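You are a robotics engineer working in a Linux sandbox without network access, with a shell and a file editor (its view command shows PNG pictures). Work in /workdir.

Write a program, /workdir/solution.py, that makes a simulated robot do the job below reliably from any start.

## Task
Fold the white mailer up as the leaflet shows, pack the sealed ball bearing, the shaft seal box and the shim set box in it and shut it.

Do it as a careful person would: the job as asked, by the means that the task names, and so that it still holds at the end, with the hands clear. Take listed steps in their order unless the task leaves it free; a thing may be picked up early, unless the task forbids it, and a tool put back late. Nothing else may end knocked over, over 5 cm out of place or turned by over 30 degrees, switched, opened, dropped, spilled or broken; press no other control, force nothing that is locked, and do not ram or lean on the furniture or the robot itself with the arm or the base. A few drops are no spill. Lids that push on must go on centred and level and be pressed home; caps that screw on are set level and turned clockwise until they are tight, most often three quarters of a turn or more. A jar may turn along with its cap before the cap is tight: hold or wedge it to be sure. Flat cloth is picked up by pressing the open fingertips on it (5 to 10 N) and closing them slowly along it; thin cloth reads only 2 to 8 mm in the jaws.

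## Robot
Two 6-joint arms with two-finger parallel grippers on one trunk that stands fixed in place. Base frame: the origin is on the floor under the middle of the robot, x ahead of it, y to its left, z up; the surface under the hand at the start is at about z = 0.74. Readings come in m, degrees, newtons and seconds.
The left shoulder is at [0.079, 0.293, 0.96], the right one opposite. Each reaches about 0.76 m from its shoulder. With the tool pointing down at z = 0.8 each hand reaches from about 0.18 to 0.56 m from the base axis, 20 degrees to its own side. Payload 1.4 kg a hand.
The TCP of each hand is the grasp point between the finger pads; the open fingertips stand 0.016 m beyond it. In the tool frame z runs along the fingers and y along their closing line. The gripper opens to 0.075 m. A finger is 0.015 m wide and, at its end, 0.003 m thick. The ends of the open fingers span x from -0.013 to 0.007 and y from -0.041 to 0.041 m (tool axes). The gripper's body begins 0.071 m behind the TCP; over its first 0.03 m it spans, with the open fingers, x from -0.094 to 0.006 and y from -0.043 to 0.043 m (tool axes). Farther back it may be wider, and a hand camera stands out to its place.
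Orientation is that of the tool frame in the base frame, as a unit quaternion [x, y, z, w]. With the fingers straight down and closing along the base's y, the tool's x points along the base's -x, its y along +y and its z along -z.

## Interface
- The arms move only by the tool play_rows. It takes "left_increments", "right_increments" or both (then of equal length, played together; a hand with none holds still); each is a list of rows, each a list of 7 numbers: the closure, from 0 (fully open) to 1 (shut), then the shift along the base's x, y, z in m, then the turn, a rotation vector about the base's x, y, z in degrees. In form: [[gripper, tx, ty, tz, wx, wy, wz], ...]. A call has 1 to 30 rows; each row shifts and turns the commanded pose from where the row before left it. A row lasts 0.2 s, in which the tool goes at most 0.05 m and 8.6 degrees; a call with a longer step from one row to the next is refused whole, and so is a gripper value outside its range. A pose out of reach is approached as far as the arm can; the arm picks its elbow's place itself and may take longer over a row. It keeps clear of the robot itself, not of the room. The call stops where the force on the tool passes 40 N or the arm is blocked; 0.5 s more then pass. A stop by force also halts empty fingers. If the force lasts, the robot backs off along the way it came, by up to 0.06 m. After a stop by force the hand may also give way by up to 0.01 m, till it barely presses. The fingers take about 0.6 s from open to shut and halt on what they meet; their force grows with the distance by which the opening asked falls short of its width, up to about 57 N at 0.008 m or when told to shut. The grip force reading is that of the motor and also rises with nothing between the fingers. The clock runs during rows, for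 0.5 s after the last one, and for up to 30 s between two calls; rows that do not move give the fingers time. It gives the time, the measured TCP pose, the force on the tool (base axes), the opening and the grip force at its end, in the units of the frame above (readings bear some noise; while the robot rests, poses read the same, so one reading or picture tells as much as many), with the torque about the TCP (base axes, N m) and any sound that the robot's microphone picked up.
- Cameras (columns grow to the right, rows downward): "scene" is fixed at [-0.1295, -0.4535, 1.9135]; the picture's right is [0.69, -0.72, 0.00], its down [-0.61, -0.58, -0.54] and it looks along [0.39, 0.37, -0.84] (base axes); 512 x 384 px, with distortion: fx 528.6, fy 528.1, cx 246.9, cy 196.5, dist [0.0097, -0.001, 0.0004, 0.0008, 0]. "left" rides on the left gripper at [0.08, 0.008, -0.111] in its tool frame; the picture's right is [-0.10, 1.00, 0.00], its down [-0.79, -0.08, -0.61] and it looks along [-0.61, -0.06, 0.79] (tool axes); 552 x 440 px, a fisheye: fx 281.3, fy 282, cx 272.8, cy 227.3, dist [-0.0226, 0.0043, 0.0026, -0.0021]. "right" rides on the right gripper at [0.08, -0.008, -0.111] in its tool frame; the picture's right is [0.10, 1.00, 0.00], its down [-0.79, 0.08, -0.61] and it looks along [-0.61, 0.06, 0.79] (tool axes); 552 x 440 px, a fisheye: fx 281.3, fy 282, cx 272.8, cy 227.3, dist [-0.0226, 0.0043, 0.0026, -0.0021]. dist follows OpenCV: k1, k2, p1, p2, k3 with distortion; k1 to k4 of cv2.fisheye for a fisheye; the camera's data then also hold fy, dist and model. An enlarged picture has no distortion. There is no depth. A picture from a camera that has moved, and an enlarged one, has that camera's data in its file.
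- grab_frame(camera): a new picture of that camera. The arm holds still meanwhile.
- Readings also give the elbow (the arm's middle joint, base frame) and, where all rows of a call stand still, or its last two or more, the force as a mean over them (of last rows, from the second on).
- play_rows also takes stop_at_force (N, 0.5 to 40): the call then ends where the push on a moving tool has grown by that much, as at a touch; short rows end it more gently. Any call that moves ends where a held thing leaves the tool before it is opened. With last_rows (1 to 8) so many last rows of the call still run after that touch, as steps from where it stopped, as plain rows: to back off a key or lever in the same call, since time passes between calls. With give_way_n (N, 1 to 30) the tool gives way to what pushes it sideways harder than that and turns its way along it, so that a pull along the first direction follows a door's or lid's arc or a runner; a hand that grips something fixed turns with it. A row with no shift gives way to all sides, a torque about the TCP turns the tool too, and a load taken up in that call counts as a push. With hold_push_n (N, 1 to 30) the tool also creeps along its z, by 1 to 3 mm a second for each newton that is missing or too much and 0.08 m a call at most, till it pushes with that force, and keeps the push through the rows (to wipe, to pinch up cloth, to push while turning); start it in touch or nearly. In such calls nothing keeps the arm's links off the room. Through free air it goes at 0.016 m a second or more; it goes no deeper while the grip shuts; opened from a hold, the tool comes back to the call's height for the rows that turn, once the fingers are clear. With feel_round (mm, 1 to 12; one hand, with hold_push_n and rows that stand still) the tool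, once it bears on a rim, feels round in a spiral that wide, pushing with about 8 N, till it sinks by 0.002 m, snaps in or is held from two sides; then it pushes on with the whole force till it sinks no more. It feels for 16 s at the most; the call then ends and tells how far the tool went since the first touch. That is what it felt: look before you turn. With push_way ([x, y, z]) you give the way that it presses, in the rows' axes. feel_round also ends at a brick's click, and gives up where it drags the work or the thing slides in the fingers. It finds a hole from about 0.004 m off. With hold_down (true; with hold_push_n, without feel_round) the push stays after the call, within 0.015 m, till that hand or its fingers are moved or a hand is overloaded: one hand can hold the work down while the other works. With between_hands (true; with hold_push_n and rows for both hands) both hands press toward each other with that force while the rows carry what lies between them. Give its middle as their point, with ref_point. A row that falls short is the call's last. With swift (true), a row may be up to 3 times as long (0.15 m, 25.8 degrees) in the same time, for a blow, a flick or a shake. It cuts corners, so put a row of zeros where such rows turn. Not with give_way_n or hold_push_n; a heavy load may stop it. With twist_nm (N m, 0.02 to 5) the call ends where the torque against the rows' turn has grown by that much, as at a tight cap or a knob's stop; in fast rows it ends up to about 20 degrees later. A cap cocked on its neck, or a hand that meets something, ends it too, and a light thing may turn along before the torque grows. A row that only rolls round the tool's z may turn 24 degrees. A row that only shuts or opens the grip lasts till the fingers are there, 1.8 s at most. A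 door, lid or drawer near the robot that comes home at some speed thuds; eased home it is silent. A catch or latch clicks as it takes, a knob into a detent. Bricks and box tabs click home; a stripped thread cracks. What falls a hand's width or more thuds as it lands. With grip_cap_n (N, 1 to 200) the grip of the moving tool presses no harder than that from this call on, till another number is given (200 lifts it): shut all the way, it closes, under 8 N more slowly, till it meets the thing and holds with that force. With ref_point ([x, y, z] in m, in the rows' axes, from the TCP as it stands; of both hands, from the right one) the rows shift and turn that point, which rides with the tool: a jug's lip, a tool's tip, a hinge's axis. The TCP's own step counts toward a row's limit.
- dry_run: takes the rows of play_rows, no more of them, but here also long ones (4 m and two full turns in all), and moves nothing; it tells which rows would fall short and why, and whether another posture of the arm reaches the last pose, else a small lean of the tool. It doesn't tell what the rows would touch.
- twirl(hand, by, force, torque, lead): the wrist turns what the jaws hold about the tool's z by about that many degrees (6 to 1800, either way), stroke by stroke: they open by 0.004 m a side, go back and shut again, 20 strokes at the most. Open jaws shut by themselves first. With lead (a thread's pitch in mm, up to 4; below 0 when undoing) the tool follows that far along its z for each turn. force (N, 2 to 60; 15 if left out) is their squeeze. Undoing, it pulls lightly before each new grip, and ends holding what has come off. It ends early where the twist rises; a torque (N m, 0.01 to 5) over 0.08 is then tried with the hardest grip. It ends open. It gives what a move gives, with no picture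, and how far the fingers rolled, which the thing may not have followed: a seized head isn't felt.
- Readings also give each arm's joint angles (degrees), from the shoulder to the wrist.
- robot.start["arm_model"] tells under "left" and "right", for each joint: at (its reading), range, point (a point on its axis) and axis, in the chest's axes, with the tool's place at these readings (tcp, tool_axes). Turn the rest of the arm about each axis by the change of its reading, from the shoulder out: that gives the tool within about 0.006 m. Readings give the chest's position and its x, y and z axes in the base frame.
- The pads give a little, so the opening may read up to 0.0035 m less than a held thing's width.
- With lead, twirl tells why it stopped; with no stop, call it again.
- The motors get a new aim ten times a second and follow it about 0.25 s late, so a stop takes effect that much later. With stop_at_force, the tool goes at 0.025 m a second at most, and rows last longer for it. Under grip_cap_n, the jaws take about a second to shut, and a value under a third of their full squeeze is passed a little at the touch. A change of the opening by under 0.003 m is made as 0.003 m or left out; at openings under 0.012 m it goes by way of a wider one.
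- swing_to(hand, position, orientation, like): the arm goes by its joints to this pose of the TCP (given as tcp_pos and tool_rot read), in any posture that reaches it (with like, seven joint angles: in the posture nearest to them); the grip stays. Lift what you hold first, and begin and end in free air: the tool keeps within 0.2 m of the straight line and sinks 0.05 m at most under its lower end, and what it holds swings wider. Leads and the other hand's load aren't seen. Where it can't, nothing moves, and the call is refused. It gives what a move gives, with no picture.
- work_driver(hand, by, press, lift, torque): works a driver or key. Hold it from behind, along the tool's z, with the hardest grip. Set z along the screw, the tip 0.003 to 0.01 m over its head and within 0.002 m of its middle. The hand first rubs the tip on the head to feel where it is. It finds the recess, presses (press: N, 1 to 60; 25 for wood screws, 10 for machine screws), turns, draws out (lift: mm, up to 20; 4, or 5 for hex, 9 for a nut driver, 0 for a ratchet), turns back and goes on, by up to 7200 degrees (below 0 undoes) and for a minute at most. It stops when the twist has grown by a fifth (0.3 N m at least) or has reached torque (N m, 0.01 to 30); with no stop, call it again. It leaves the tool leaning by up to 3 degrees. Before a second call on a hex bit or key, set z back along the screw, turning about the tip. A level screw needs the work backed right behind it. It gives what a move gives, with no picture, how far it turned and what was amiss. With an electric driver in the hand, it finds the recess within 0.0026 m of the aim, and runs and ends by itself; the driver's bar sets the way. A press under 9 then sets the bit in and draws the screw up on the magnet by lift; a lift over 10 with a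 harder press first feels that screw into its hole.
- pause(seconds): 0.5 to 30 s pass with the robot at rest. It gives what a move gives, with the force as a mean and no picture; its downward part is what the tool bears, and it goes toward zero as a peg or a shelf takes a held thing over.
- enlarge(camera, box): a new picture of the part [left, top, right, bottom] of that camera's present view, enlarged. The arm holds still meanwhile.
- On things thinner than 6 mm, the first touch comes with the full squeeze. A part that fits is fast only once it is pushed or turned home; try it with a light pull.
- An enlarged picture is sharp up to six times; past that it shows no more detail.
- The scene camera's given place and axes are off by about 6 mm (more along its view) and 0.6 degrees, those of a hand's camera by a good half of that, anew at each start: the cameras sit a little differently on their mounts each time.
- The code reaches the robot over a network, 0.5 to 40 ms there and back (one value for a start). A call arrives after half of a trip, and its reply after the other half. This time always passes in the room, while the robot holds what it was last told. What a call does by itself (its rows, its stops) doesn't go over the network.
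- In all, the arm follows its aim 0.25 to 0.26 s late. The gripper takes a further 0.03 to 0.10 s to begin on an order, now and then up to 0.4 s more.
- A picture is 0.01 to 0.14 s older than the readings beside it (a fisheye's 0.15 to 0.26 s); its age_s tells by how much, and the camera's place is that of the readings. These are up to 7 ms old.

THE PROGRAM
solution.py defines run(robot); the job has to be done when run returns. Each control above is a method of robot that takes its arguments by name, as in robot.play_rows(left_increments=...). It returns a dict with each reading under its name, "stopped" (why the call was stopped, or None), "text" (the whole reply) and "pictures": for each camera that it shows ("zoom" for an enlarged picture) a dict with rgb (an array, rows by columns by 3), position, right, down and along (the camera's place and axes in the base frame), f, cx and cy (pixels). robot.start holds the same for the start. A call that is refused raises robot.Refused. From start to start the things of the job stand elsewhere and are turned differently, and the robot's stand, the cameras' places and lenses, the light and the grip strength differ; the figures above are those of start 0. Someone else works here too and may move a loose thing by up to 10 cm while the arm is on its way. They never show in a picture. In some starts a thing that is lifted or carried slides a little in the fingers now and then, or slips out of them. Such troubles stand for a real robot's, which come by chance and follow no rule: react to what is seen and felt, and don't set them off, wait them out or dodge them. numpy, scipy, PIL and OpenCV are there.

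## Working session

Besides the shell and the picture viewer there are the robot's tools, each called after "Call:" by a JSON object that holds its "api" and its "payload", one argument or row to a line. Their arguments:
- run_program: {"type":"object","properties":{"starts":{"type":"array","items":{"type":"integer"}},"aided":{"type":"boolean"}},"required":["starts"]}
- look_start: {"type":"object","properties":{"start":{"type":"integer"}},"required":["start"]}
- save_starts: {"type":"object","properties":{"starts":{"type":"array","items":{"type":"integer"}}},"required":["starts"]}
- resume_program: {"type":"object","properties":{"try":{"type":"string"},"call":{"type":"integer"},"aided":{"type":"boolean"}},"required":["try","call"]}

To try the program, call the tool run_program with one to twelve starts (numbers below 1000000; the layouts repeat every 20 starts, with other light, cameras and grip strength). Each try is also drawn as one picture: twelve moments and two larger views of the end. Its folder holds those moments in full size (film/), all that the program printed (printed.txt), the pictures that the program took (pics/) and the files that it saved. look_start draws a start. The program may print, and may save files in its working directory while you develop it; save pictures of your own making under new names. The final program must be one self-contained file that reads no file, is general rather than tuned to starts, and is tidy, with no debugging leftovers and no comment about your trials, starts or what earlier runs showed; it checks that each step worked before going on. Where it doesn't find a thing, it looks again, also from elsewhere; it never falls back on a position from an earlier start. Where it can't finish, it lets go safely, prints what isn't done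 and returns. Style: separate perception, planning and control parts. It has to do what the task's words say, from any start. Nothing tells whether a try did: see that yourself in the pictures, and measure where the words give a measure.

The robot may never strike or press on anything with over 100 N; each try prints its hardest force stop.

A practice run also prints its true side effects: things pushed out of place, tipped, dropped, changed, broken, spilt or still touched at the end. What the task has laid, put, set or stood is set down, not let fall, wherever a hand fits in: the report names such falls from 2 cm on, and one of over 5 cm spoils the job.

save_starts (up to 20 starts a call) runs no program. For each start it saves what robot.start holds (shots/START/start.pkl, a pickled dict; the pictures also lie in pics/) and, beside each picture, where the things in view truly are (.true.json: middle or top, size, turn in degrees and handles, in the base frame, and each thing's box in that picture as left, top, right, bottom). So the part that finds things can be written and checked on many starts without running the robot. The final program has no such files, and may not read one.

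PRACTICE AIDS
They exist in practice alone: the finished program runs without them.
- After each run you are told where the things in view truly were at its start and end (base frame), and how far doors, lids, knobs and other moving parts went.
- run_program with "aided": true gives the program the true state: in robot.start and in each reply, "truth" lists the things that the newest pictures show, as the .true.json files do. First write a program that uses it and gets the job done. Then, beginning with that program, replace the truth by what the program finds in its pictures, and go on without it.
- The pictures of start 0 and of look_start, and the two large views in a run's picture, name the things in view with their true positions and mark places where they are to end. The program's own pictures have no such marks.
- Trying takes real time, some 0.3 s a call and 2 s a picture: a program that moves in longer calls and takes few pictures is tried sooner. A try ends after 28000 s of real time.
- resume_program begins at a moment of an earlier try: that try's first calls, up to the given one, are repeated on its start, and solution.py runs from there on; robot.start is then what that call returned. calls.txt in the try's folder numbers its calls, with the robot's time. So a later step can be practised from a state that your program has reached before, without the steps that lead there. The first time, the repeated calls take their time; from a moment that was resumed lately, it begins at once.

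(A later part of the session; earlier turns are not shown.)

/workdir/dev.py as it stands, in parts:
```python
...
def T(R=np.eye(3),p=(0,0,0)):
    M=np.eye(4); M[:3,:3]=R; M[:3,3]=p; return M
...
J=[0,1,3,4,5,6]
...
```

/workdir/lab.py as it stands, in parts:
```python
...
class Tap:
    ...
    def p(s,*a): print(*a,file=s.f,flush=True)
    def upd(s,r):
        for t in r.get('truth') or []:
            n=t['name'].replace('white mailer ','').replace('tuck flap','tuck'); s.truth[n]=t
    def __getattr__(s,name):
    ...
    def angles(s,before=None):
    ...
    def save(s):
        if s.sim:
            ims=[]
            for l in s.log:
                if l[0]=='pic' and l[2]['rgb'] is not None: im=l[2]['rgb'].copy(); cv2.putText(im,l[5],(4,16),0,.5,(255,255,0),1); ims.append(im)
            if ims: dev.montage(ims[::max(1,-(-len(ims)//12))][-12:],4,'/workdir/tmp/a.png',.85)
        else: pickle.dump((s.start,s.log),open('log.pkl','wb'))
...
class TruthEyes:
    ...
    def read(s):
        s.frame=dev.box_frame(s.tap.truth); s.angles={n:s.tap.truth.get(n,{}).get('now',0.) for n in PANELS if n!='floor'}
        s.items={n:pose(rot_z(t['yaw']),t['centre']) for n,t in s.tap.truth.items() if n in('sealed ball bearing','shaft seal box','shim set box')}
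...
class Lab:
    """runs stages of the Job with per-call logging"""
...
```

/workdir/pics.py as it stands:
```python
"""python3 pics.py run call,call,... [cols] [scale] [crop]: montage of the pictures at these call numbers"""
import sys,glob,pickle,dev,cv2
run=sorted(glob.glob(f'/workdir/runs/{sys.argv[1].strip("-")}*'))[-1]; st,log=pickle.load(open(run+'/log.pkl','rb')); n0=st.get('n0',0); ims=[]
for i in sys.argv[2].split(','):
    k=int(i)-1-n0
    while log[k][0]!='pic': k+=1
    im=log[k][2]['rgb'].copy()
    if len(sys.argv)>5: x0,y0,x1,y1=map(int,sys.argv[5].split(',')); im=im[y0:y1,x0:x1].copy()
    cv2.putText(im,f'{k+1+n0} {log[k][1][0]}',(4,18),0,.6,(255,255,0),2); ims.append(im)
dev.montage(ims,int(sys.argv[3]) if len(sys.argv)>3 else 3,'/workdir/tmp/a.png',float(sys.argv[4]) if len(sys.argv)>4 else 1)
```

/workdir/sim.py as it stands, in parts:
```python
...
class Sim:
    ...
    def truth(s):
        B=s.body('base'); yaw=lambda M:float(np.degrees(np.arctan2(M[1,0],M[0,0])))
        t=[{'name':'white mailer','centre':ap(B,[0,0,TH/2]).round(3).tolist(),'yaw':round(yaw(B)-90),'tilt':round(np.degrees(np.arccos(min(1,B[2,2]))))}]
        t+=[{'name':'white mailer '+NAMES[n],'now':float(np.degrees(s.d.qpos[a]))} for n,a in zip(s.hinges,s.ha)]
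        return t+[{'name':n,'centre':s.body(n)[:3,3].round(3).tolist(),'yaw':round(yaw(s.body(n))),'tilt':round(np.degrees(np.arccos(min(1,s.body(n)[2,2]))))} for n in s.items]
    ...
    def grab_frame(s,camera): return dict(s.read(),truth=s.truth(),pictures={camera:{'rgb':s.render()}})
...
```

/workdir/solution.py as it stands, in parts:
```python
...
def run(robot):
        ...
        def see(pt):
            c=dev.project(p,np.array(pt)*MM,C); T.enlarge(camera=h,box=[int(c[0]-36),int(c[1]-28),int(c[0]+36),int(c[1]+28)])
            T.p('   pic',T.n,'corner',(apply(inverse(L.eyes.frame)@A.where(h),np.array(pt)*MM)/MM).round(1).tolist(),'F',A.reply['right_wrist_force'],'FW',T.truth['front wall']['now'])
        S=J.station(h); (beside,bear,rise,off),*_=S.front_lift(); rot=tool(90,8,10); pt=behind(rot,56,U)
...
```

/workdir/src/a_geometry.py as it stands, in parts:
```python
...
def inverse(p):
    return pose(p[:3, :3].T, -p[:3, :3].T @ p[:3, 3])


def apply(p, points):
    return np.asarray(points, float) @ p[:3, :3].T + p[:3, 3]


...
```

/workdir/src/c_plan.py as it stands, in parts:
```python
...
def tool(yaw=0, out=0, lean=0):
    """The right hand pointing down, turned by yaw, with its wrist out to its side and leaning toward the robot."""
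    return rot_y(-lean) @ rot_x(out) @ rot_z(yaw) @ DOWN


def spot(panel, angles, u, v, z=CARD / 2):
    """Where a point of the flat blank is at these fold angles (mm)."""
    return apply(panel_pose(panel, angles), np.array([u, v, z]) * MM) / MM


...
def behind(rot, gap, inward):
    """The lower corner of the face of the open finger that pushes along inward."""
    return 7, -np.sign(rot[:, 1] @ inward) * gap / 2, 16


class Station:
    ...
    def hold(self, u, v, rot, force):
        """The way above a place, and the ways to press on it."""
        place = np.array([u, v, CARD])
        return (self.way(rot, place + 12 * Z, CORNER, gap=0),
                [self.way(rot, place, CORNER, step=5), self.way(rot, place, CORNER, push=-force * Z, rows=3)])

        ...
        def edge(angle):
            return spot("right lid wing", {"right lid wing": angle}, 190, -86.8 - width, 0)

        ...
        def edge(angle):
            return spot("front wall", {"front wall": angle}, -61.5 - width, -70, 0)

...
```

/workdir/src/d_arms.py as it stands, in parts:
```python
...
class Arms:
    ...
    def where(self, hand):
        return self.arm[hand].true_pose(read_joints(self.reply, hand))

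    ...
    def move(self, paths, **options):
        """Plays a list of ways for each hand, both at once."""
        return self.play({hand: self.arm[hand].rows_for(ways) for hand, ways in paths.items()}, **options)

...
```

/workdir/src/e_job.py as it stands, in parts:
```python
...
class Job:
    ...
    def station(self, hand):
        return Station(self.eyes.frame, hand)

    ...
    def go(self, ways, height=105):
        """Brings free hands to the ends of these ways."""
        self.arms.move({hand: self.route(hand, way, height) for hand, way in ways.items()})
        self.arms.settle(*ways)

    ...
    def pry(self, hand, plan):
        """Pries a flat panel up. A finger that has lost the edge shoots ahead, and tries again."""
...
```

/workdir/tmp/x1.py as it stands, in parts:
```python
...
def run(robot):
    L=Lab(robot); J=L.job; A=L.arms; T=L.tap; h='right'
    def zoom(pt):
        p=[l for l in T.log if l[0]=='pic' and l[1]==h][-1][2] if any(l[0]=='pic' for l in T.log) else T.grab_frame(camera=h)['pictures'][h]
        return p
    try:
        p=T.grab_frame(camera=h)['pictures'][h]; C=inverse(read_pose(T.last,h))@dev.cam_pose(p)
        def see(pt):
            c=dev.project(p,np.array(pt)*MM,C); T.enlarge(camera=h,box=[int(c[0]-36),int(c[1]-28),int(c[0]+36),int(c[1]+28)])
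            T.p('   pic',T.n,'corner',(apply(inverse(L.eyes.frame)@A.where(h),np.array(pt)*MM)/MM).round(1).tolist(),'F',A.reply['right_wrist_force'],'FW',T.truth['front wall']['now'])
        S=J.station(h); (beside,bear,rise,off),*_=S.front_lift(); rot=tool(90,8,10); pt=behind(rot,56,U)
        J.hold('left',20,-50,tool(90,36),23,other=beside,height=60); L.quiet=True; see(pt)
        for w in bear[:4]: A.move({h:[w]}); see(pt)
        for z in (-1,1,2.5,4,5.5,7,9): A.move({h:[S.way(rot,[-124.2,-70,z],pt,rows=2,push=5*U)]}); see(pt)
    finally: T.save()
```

View /workdir/tmp/a.png

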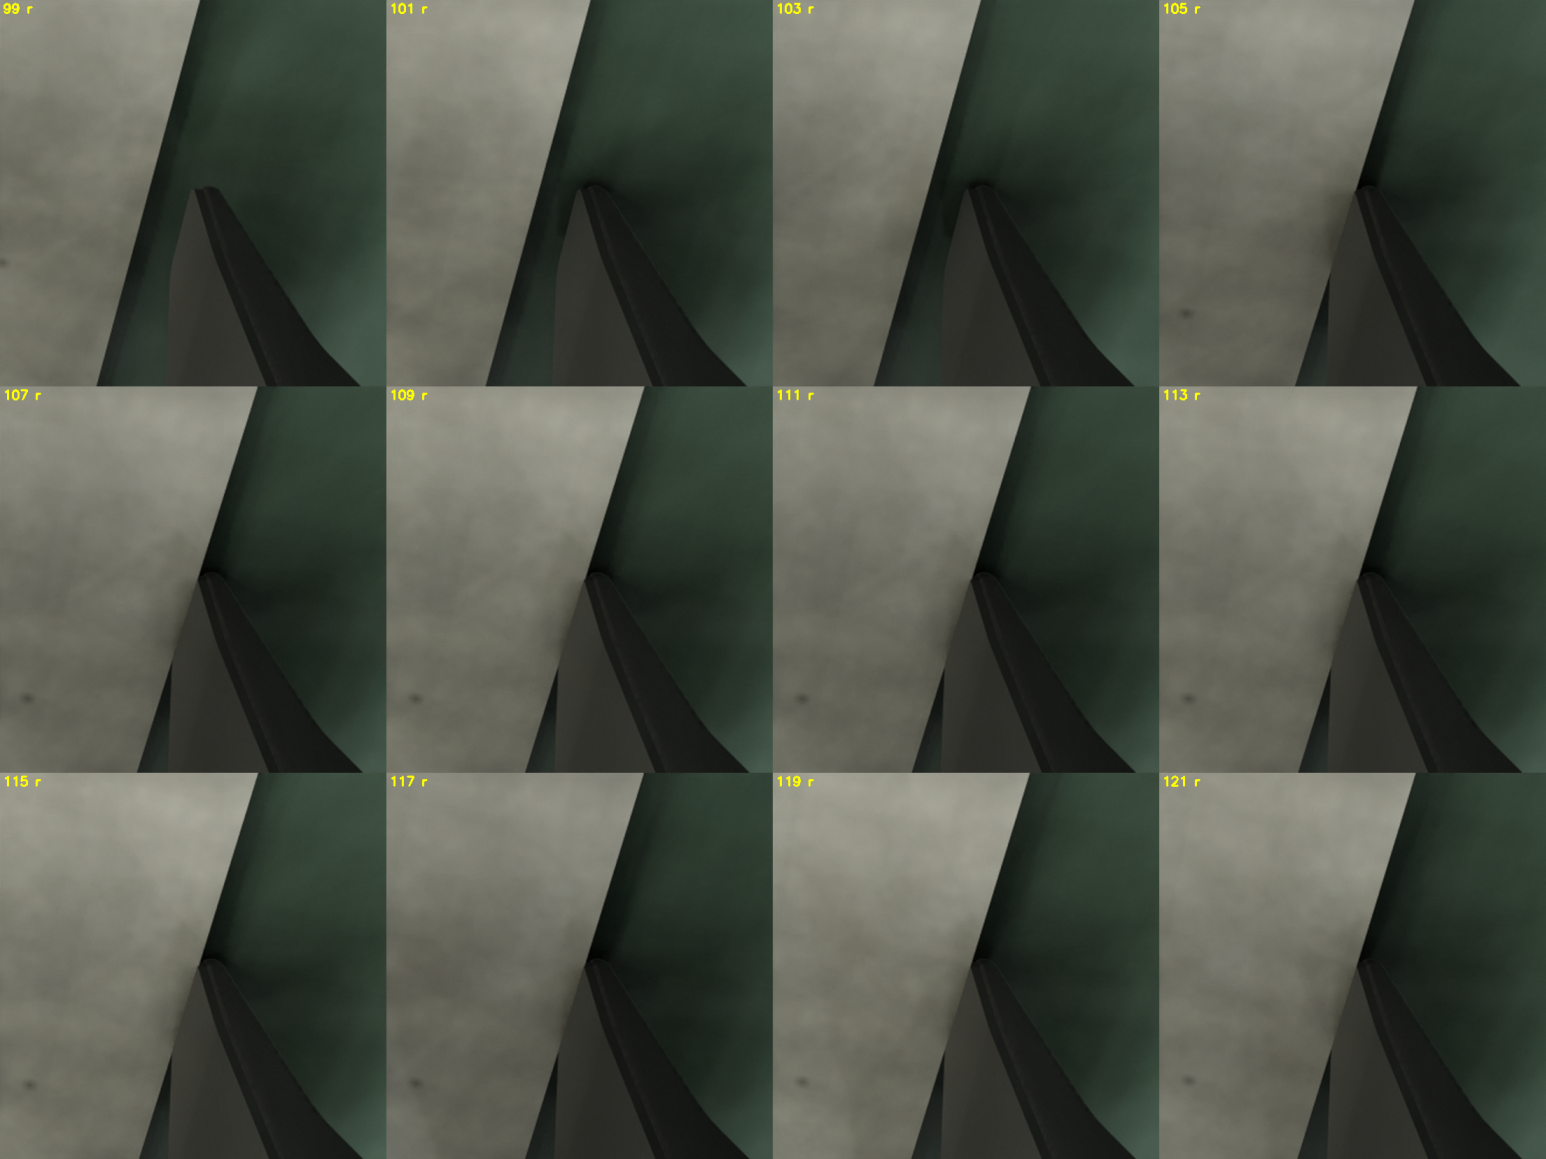

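```bash
cd /workdir && cat > tmp/x2.py <<'EOF'
import sys; sys.path.insert(0,'/workdir')
from lab import *
def run(robot):
    L=Lab(robot); J=L.job; A=L.arms; T=L.tap; h='right'
    try:
        L.quiet=True; S=J.station(h); edge=lambda a:spot('front wall',{'front wall':a},-124.2,-70,0)
        J.hold('left',20,-50,tool(90,36),23,height=60)
        for out,lean,sq,rows in ((8,10,5,1),(8,10,5,4),(8,10,8,1),(8,10,8,3),(8,10,3.5,4),(20,10,5,1),(20,10,5,4),(8,20,5,1),(8,20,5,4),(8,5,5,4)):
            L.eyes.read(); S=J.station(h); rot=tool(90,out,lean); pt=behind(rot,56,U); beside,bear,rise,off=S.pry(rot,56,edge,U,190,40)
            J.go({h:beside},20); A.move({h:bear[:3]+[S.way(rot,edge(0)-3*Z,pt,rows=4,push=sq*U)]})
            res=[]
            for angs in ((0,4),(8,12)):
                A.move({h:[S.way(rot,edge(a),pt,rows=rows,push=sq*U+(1.8+a/12)*Z*(a>0)) for a in angs]}); T.grab_frame(camera=h)
                res+=[(apply(inverse(L.eyes.frame)@A.where(h),np.array(pt)*MM)/MM).round().tolist(),A.reply['right_wrist_force'],T.truth['front wall']['now']]
            T.p(out,lean,sq,rows,*res,T.truth['white mailer']['centre'])
            A.move({h:[S.way(rot,edge(12)+6*Z-10*U,pt,rows=3,load=NO_LOAD)]})
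    finally: T.save()
EOF
cp tmp/x2.py solution.py
```

```text
(no output)
```

Call:
{"api": "resume_program", "payload": {
  "try": "023_start11",
  "call": 92,
  "aided": true
}}

```text
start 11: the program ran to its end; ended at 219 s after 90 calls; force stops 0; side effects: kit mailer is still touched; picture: runs/027_start11/film.png
truly, at the start (base frame, m): white mailer middle [0.331, -0.001, 0.741], turned -90.0 degrees; sealed ball bearing middle [0.477, 0.334, 0.75], turned -121.0 degrees; white mailer inside top [0.335, -0.001, 0.743], turned -90.0 degrees; shaft seal box middle [0.584, -0.193, 0.749], turned -78.0 degrees; shim set box middle [0.42, -0.291, 0.748], turned 17.0 degrees; white mailer right outer wall middle [0.331, -0.131, 0.741], turned to 0.0 degrees (shut 90.0, open 0.0); white mailer right wall top middle [0.331, -0.166, 0.741], turned to 0.0 degrees (shut 90.0, open 0.0); white mailer right front ear middle [0.239, -0.123, 0.741], turned to -0.0 degrees (shut 90.0, open 0.0); white mailer right inner wall middle [0.331, -0.2, 0.741], turned to 0.0 degrees (shut 90.0, open 0.0); white mailer right back ear middle [0.423, -0.123, 0.741], turned to 0.0 degrees (shut 90.0, open 0.0); white mailer left front ear middle [0.24, 0.122, 0.741], turned to -0.0 degrees (shut 90.0, open 0.0); white mailer front wall middle [0.238, -0.001, 0.741], turned to 0.0 degrees (shut 90.0, open 0.0); white mailer left outer wall middle [0.331, 0.129, 0.741], turned to 0.0 degrees (shut 90.0, open 0.0); white mailer left wall top middle [0.331, 0.164, 0.741], turned to 0.0 degrees (shut 90.0, open 0.0); white mailer back wall middle [0.424, -0.001, 0.741], turned to -0.0 degrees (shut 90.0, open 0.0); white mailer left inner wall middle [0.332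, 0.198, 0.741], turned to 0.0 degrees (shut 90.0, open 0.0)
truly, at the end (base frame, m): white mailer middle [0.374, 0.003, 0.741], turned -83.0 degrees; sealed ball bearing middle [0.477, 0.334, 0.75], turned -121.0 degrees; white mailer inside top [0.378, 0.004, 0.743], turned -83.0 degrees; shaft seal box middle [0.584, -0.193, 0.749], turned -78.0 degrees; white mailer right front ear middle [0.297, -0.129, 0.742], turned to 0.0 degrees (shut 90.0, open 0.0); white mailer back wall middle [0.444, 0.011, 0.772], turned to 73.1 degrees (shut 90.0, open 0.0); white mailer front wall middle [0.282, -0.007, 0.741], turned to -0.0 degrees (shut 90.0, open 0.0); white mailer left outer wall middle [0.359, 0.132, 0.742], turned to 0.0 degrees (shut 90.0, open 0.0); white mailer left back ear middle [0.436, 0.133, 0.769], turned to -12.4 degrees (shut 90.0, open 0.0); white mailer left wall top middle [0.355, 0.167, 0.742], turned to 0.1 degrees (shut 90.0, open 0.0); white mailer right outer wall middle [0.389, -0.126, 0.742], turned to 0.0 degrees (shut 90.0, open 0.0); white mailer lid middle [0.51, 0.019, 0.82], turned to -55.9 degrees (shut 90.0, open 0.0); white mailer left front ear middle [0.269, 0.114, 0.742], turned to 0.0 degrees (shut 90.0, open 0.0); white mailer left lid wing middle [0.499, 0.128, 0.82], turned to 0.0 degrees (shut 90.0, open 0.0); white mailer right wall top middle [0.393, -0.161, 0.742], turned to 0.1 degrees (shut 90.0, open 0.0); white mailer left inner wall middle [0.352, 0.201, 0.742], turned to -0.0 degrees (shut 90.0, open 0.0)
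truly, parts that move: white mailer right outer wall turns from 90 (shut) to 0 (open) degrees: 0 at the start, 0 to 0.1 on the way, 0 at the end; white mailer right wall top turns from 90 (shut) to 0 (open) degrees: 0 at the start, 0 to 0.1 on the way, 0.1 at the end; white mailer right front ear turns from 90 (shut) to 0 (open) degrees: -0 at the start, -0 to -0 on the way, 0 at the end; white mailer right inner wall turns from 90 (shut) to 0 (open) degrees: 0 at the start, 0 to 0 on the way, 0 at the end; white mailer right back ear turns from 90 (shut) to 0 (open) degrees: 0 at the start, -12.5 to 0 on the way, -12.5 at the end; white mailer left front ear turns from 90 (shut) to 0 (open) degrees: -0 at the start, -0 to -0 on the way, 0 at the end; white mailer front wall turns from 90 (shut) to 0 (open) degrees: 0 at the start, 0 to 3.4 on the way, -0 at the end; white mailer left outer wall turns from 90 (shut) to 0 (open) degrees: 0 at the start, 0 to 0.1 on the way, 0 at the end
```

```bash
cd /workdir && R=$(ls -d runs/* | tail -1); cut -c1-170 $R/log.txt | head -40
```

```text
8 10 5 1 [-125.0, -73.0, 4.0] [-4.9, -0.5, -2.0] 3.0 [-94.0, -58.0, 28.0] [0.0, -0.2, -0.9] 0.5 [0.36, 0.001, 0.741]
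8 10 5 4 [-124.0, -72.0, 4.0] [-6.0, -0.2, -2.9] 2.6 [-95.0, -59.0, 23.0] [-0.8, 0.3, -1.6] 0.4 [0.361, 0.001, 0.741]
8 10 8 1 [-91.0, -58.0, 15.0] [-0.1, 0.4, -0.6] 0.1 [-72.0, -50.0, 30.0] [-0.3, 0.0, -0.9] 0.1 [0.366, 0.001, 0.741]
8 10 8 3 [-77.0, -49.0, 24.0] [0.6, -0.2, -1.7] -0.0 [-68.0, -48.0, 32.0] [-0.8, 0.8, -2.5] -0.0 [0.372, 0.003, 0.741]
8 10 3.5 4 [-124.0, -73.0, 3.0] [-4.1, -1.5, -3.9] 2.0 [-101.0, -62.0, 23.0] [0.4, 0.8, -1.9] 0.5 [0.372, 0.003, 0.741]
20 10 5 1 [-126.0, -73.0, 4.0] [-4.6, -2.0, -3.2] 3.4 [-85.0, -51.0, 34.0] [-0.5, 0.8, -0.9] 0.5 [0.373, 0.003, 0.741]
20 10 5 4 [-127.0, -75.0, 2.0] [-5.4, -1.0, -2.7] 2.5 [-85.0, -54.0, 30.0] [-0.8, 0.3, -1.4] 0.5 [0.373, 0.003, 0.741]
8 20 5 1 [-126.0, -73.0, 4.0] [-3.7, -0.8, -2.6] 2.9 [-92.0, -57.0, 32.0] [-0.4, 0.0, -0.8] 0.6 [0.373, 0.003, 0.741]
8 20 5 4 [-124.0, -71.0, 4.0] [-5.8, -1.1, -2.3] 2.8 [-90.0, -58.0, 29.0] [-0.5, 0.4, -1.2] 0.6 [0.374, 0.003, 0.741]
8 5 5 4 [-126.0, -74.0, 3.0] [-5.6, -1.8, -2.0] 1.8 [-94.0, -59.0, 26.0] [-2.4, -1.2, -2.7] -0.0 [0.374, 0.003, 0.741]
```

```bash
cd /workdir && python3 - <<'EOF'
s=open('tmp/x1.py').read()
s=s.replace("for w in bear[:4]: A.move({h:[w]}); see(pt)","A.move({h:bear[:4]}); see(pt)").replace("for z in (-1,1,2.5,4,5.5,7,9):","for z in (5,8,10,12,14,16,18,20,22,25,28):").replace("c[0]-36),int(c[1]-28),int(c[0]+36),int(c[1]+28)","c[0]-24),int(c[1]-12),int(c[0]+20),int(c[1]+28)")
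s=s.replace("pt,rows=2,push=5*U)]}); see(pt)","pt,rows=2,push=5*U)]}); see(pt); T.p('      ',z,T.angles({}))")
open('solution.py','w').write(s)
EOF
```

```text
(no output)
```

Call:
{"api": "resume_program", "payload": {
  "try": "023_start11",
  "call": 92,
  "aided": true
}}

```text
start 11: the program ran to its end; ended at 113 s after 31 calls; force stops 0; side effects: kit mailer is still touched; picture: runs/028_start11/film.png
truly, at the start (base frame, m): white mailer middle [0.331, -0.001, 0.741], turned -90.0 degrees; sealed ball bearing middle [0.477, 0.334, 0.75], turned -121.0 degrees; white mailer inside top [0.335, -0.001, 0.743], turned -90.0 degrees; shaft seal box middle [0.584, -0.193, 0.749], turned -78.0 degrees; shim set box middle [0.42, -0.291, 0.748], turned 17.0 degrees; white mailer right outer wall middle [0.331, -0.131, 0.741], turned to 0.0 degrees (shut 90.0, open 0.0); white mailer right wall top middle [0.331, -0.166, 0.741], turned to 0.0 degrees (shut 90.0, open 0.0); white mailer right front ear middle [0.239, -0.123, 0.741], turned to -0.0 degrees (shut 90.0, open 0.0); white mailer right inner wall middle [0.331, -0.2, 0.741], turned to 0.0 degrees (shut 90.0, open 0.0); white mailer right back ear middle [0.423, -0.123, 0.741], turned to 0.0 degrees (shut 90.0, open 0.0); white mailer left front ear middle [0.24, 0.122, 0.741], turned to -0.0 degrees (shut 90.0, open 0.0); white mailer front wall middle [0.238, -0.001, 0.741], turned to 0.0 degrees (shut 90.0, open 0.0); white mailer left outer wall middle [0.331, 0.129, 0.741], turned to 0.0 degrees (shut 90.0, open 0.0); white mailer left wall top middle [0.331, 0.164, 0.741], turned to 0.0 degrees (shut 90.0, open 0.0); white mailer back wall middle [0.424, -0.001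, 0.741], turned to -0.0 degrees (shut 90.0, open 0.0); white mailer left inner wall middle [0.332, 0.198, 0.741], turned to 0.0 degrees (shut 90.0, open 0.0)
truly, at the end (base frame, m): white mailer middle [0.36, 0.0, 0.741], turned -91.0 degrees; sealed ball bearing middle [0.477, 0.334, 0.75], turned -121.0 degrees; white mailer inside top [0.364, 0.0, 0.743], turned -91.0 degrees; shaft seal box middle [0.584, -0.193, 0.749], turned -78.0 degrees; white mailer back wall middle [0.43, -0.001, 0.772], turned to 73.8 degrees (shut 90.0, open 0.0); white mailer front wall middle [0.267, 0.002, 0.742], turned to 0.6 degrees (shut 90.0, open 0.0); white mailer left outer wall middle [0.363, 0.13, 0.741], turned to 0.0 degrees (shut 90.0, open 0.0); white mailer right front ear middle [0.266, -0.12, 0.742], turned to 0.0 degrees (shut 90.0, open 0.0); white mailer left back ear middle [0.438, 0.121, 0.769], turned to -12.5 degrees (shut 90.0, open 0.0); white mailer right outer wall middle [0.357, -0.13, 0.741], turned to -0.0 degrees (shut 90.0, open 0.0); white mailer left wall top middle [0.363, 0.165, 0.742], turned to 0.1 degrees (shut 90.0, open 0.0); white mailer lid middle [0.496, -0.002, 0.821], turned to -55.5 degrees (shut 90.0, open 0.0); white mailer left front ear middle [0.271, 0.125, 0.742], turned to 0.0 degrees (shut 90.0, open 0.0); white mailer left lid wing middle [0.499, 0.108, 0.821], turned to 0.0 degrees (shut 90.0, open 0.0); white mailer right wall top middle [0.356, -0.164, 0.742], turned to 0.1 degrees (shut 90.0, open 0.0); white mailer left inner wall middle [0.364, 0.2, 0.742], turned to -0.0 degrees (shut 90.0, open 0.0)
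truly, parts that move: white mailer right outer wall turns from 90 (shut) to 0 (open) degrees: 0 at the start, 0 to 0 on the way, -0 at the end; white mailer right wall top turns from 90 (shut) to 0 (open) degrees: 0 at the start, 0 to 0.1 on the way, 0.1 at the end; white mailer right front ear turns from 90 (shut) to 0 (open) degrees: -0 at the start, -0 to -0 on the way, 0 at the end; white mailer right inner wall turns from 90 (shut) to 0 (open) degrees: 0 at the start, 0 to 0 on the way, 0 at the end; white mailer right back ear turns from 90 (shut) to 0 (open) degrees: 0 at the start, -12.5 to 0 on the way, -12.5 at the end; white mailer left front ear turns from 90 (shut) to 0 (open) degrees: -0 at the start, -0 to -0 on the way, 0 at the end; white mailer front wall turns from 90 (shut) to 0 (open) degrees: 0 at the start, 0 to 5.2 on the way, 0.6 at the end; white mailer left outer wall turns from 90 (shut) to 0 (open) degrees: 0 at the start, 0 to 0 on the way, 0 at the end
```

```bash
cd /workdir && R=$(ls -d runs/* | tail -1); cut -c1-150 $R/log.txt | grep pic | head -40; grep -v pic $R/log.txt | tail -4; python3 pics.py - $(grep pic $R/log.txt | awk '{print $2}' | tail -12| paste -sd,) 4 0.55
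```

```text
   pic 99 corner [-128.8, -71.0, 7.5] F [0.1, 0.0, 0.5] FW 0.0
   pic 101 corner [-125.4, -73.1, 0.9] F [-4.5, 1.6, 3.6] FW 0.1
   pic 103 corner [-125.2, -72.7, 3.5] F [-4.1, 0.1, -2.6] FW 2.2
   pic 105 corner [-124.8, -72.8, 5.5] F [-4.9, -0.4, -3.0] FW 4.0
   pic 107 corner [-125.0, -73.0, 6.9] F [-4.8, -0.3, -3.9] FW 5.2
   pic 109 corner [-104.1, -61.8, 19.5] F [0.1, 0.9, -0.6] FW 0.6
   pic 111 corner [-100.6, -62.1, 20.0] F [0.4, -0.3, -1.6] FW 0.6
   pic 113 corner [-100.2, -61.6, 21.0] F [0.1, 0.6, -1.3] FW 0.6
   pic 115 corner [-99.1, -59.9, 24.1] F [0.1, 1.1, -0.5] FW 0.6
   pic 117 corner [-98.4, -58.8, 26.1] F [-0.3, 0.2, -1.0] FW 0.6
   pic 119 corner [-97.8, -57.9, 27.0] F [-0.8, 0.5, -1.7] FW 0.6
   pic 121 corner [-97.3, -57.0, 29.6] F [-0.9, 0.2, -1.5] FW 0.6
   pic 123 corner [-96.9, -56.5, 33.6] F [-0.6, -0.7, -1.6] FW 0.6
       20 BW=74 LBE=-12 L=-56 RBE=-12 RLW=39 box=360,0,0,y-1,t0
       22 BW=74 LBE=-12 L=-56 RBE=-12 RLW=39 box=360,0,0,y-1,t0
       25 BW=74 LBE=-12 L=-56 RBE=-12 RLW=39 box=360,0,0,y-1,t0
       28 BW=74 LBE=-12 L=-56 RBE=-12 RLW=39 box=360,0,0,y-1,t0
```

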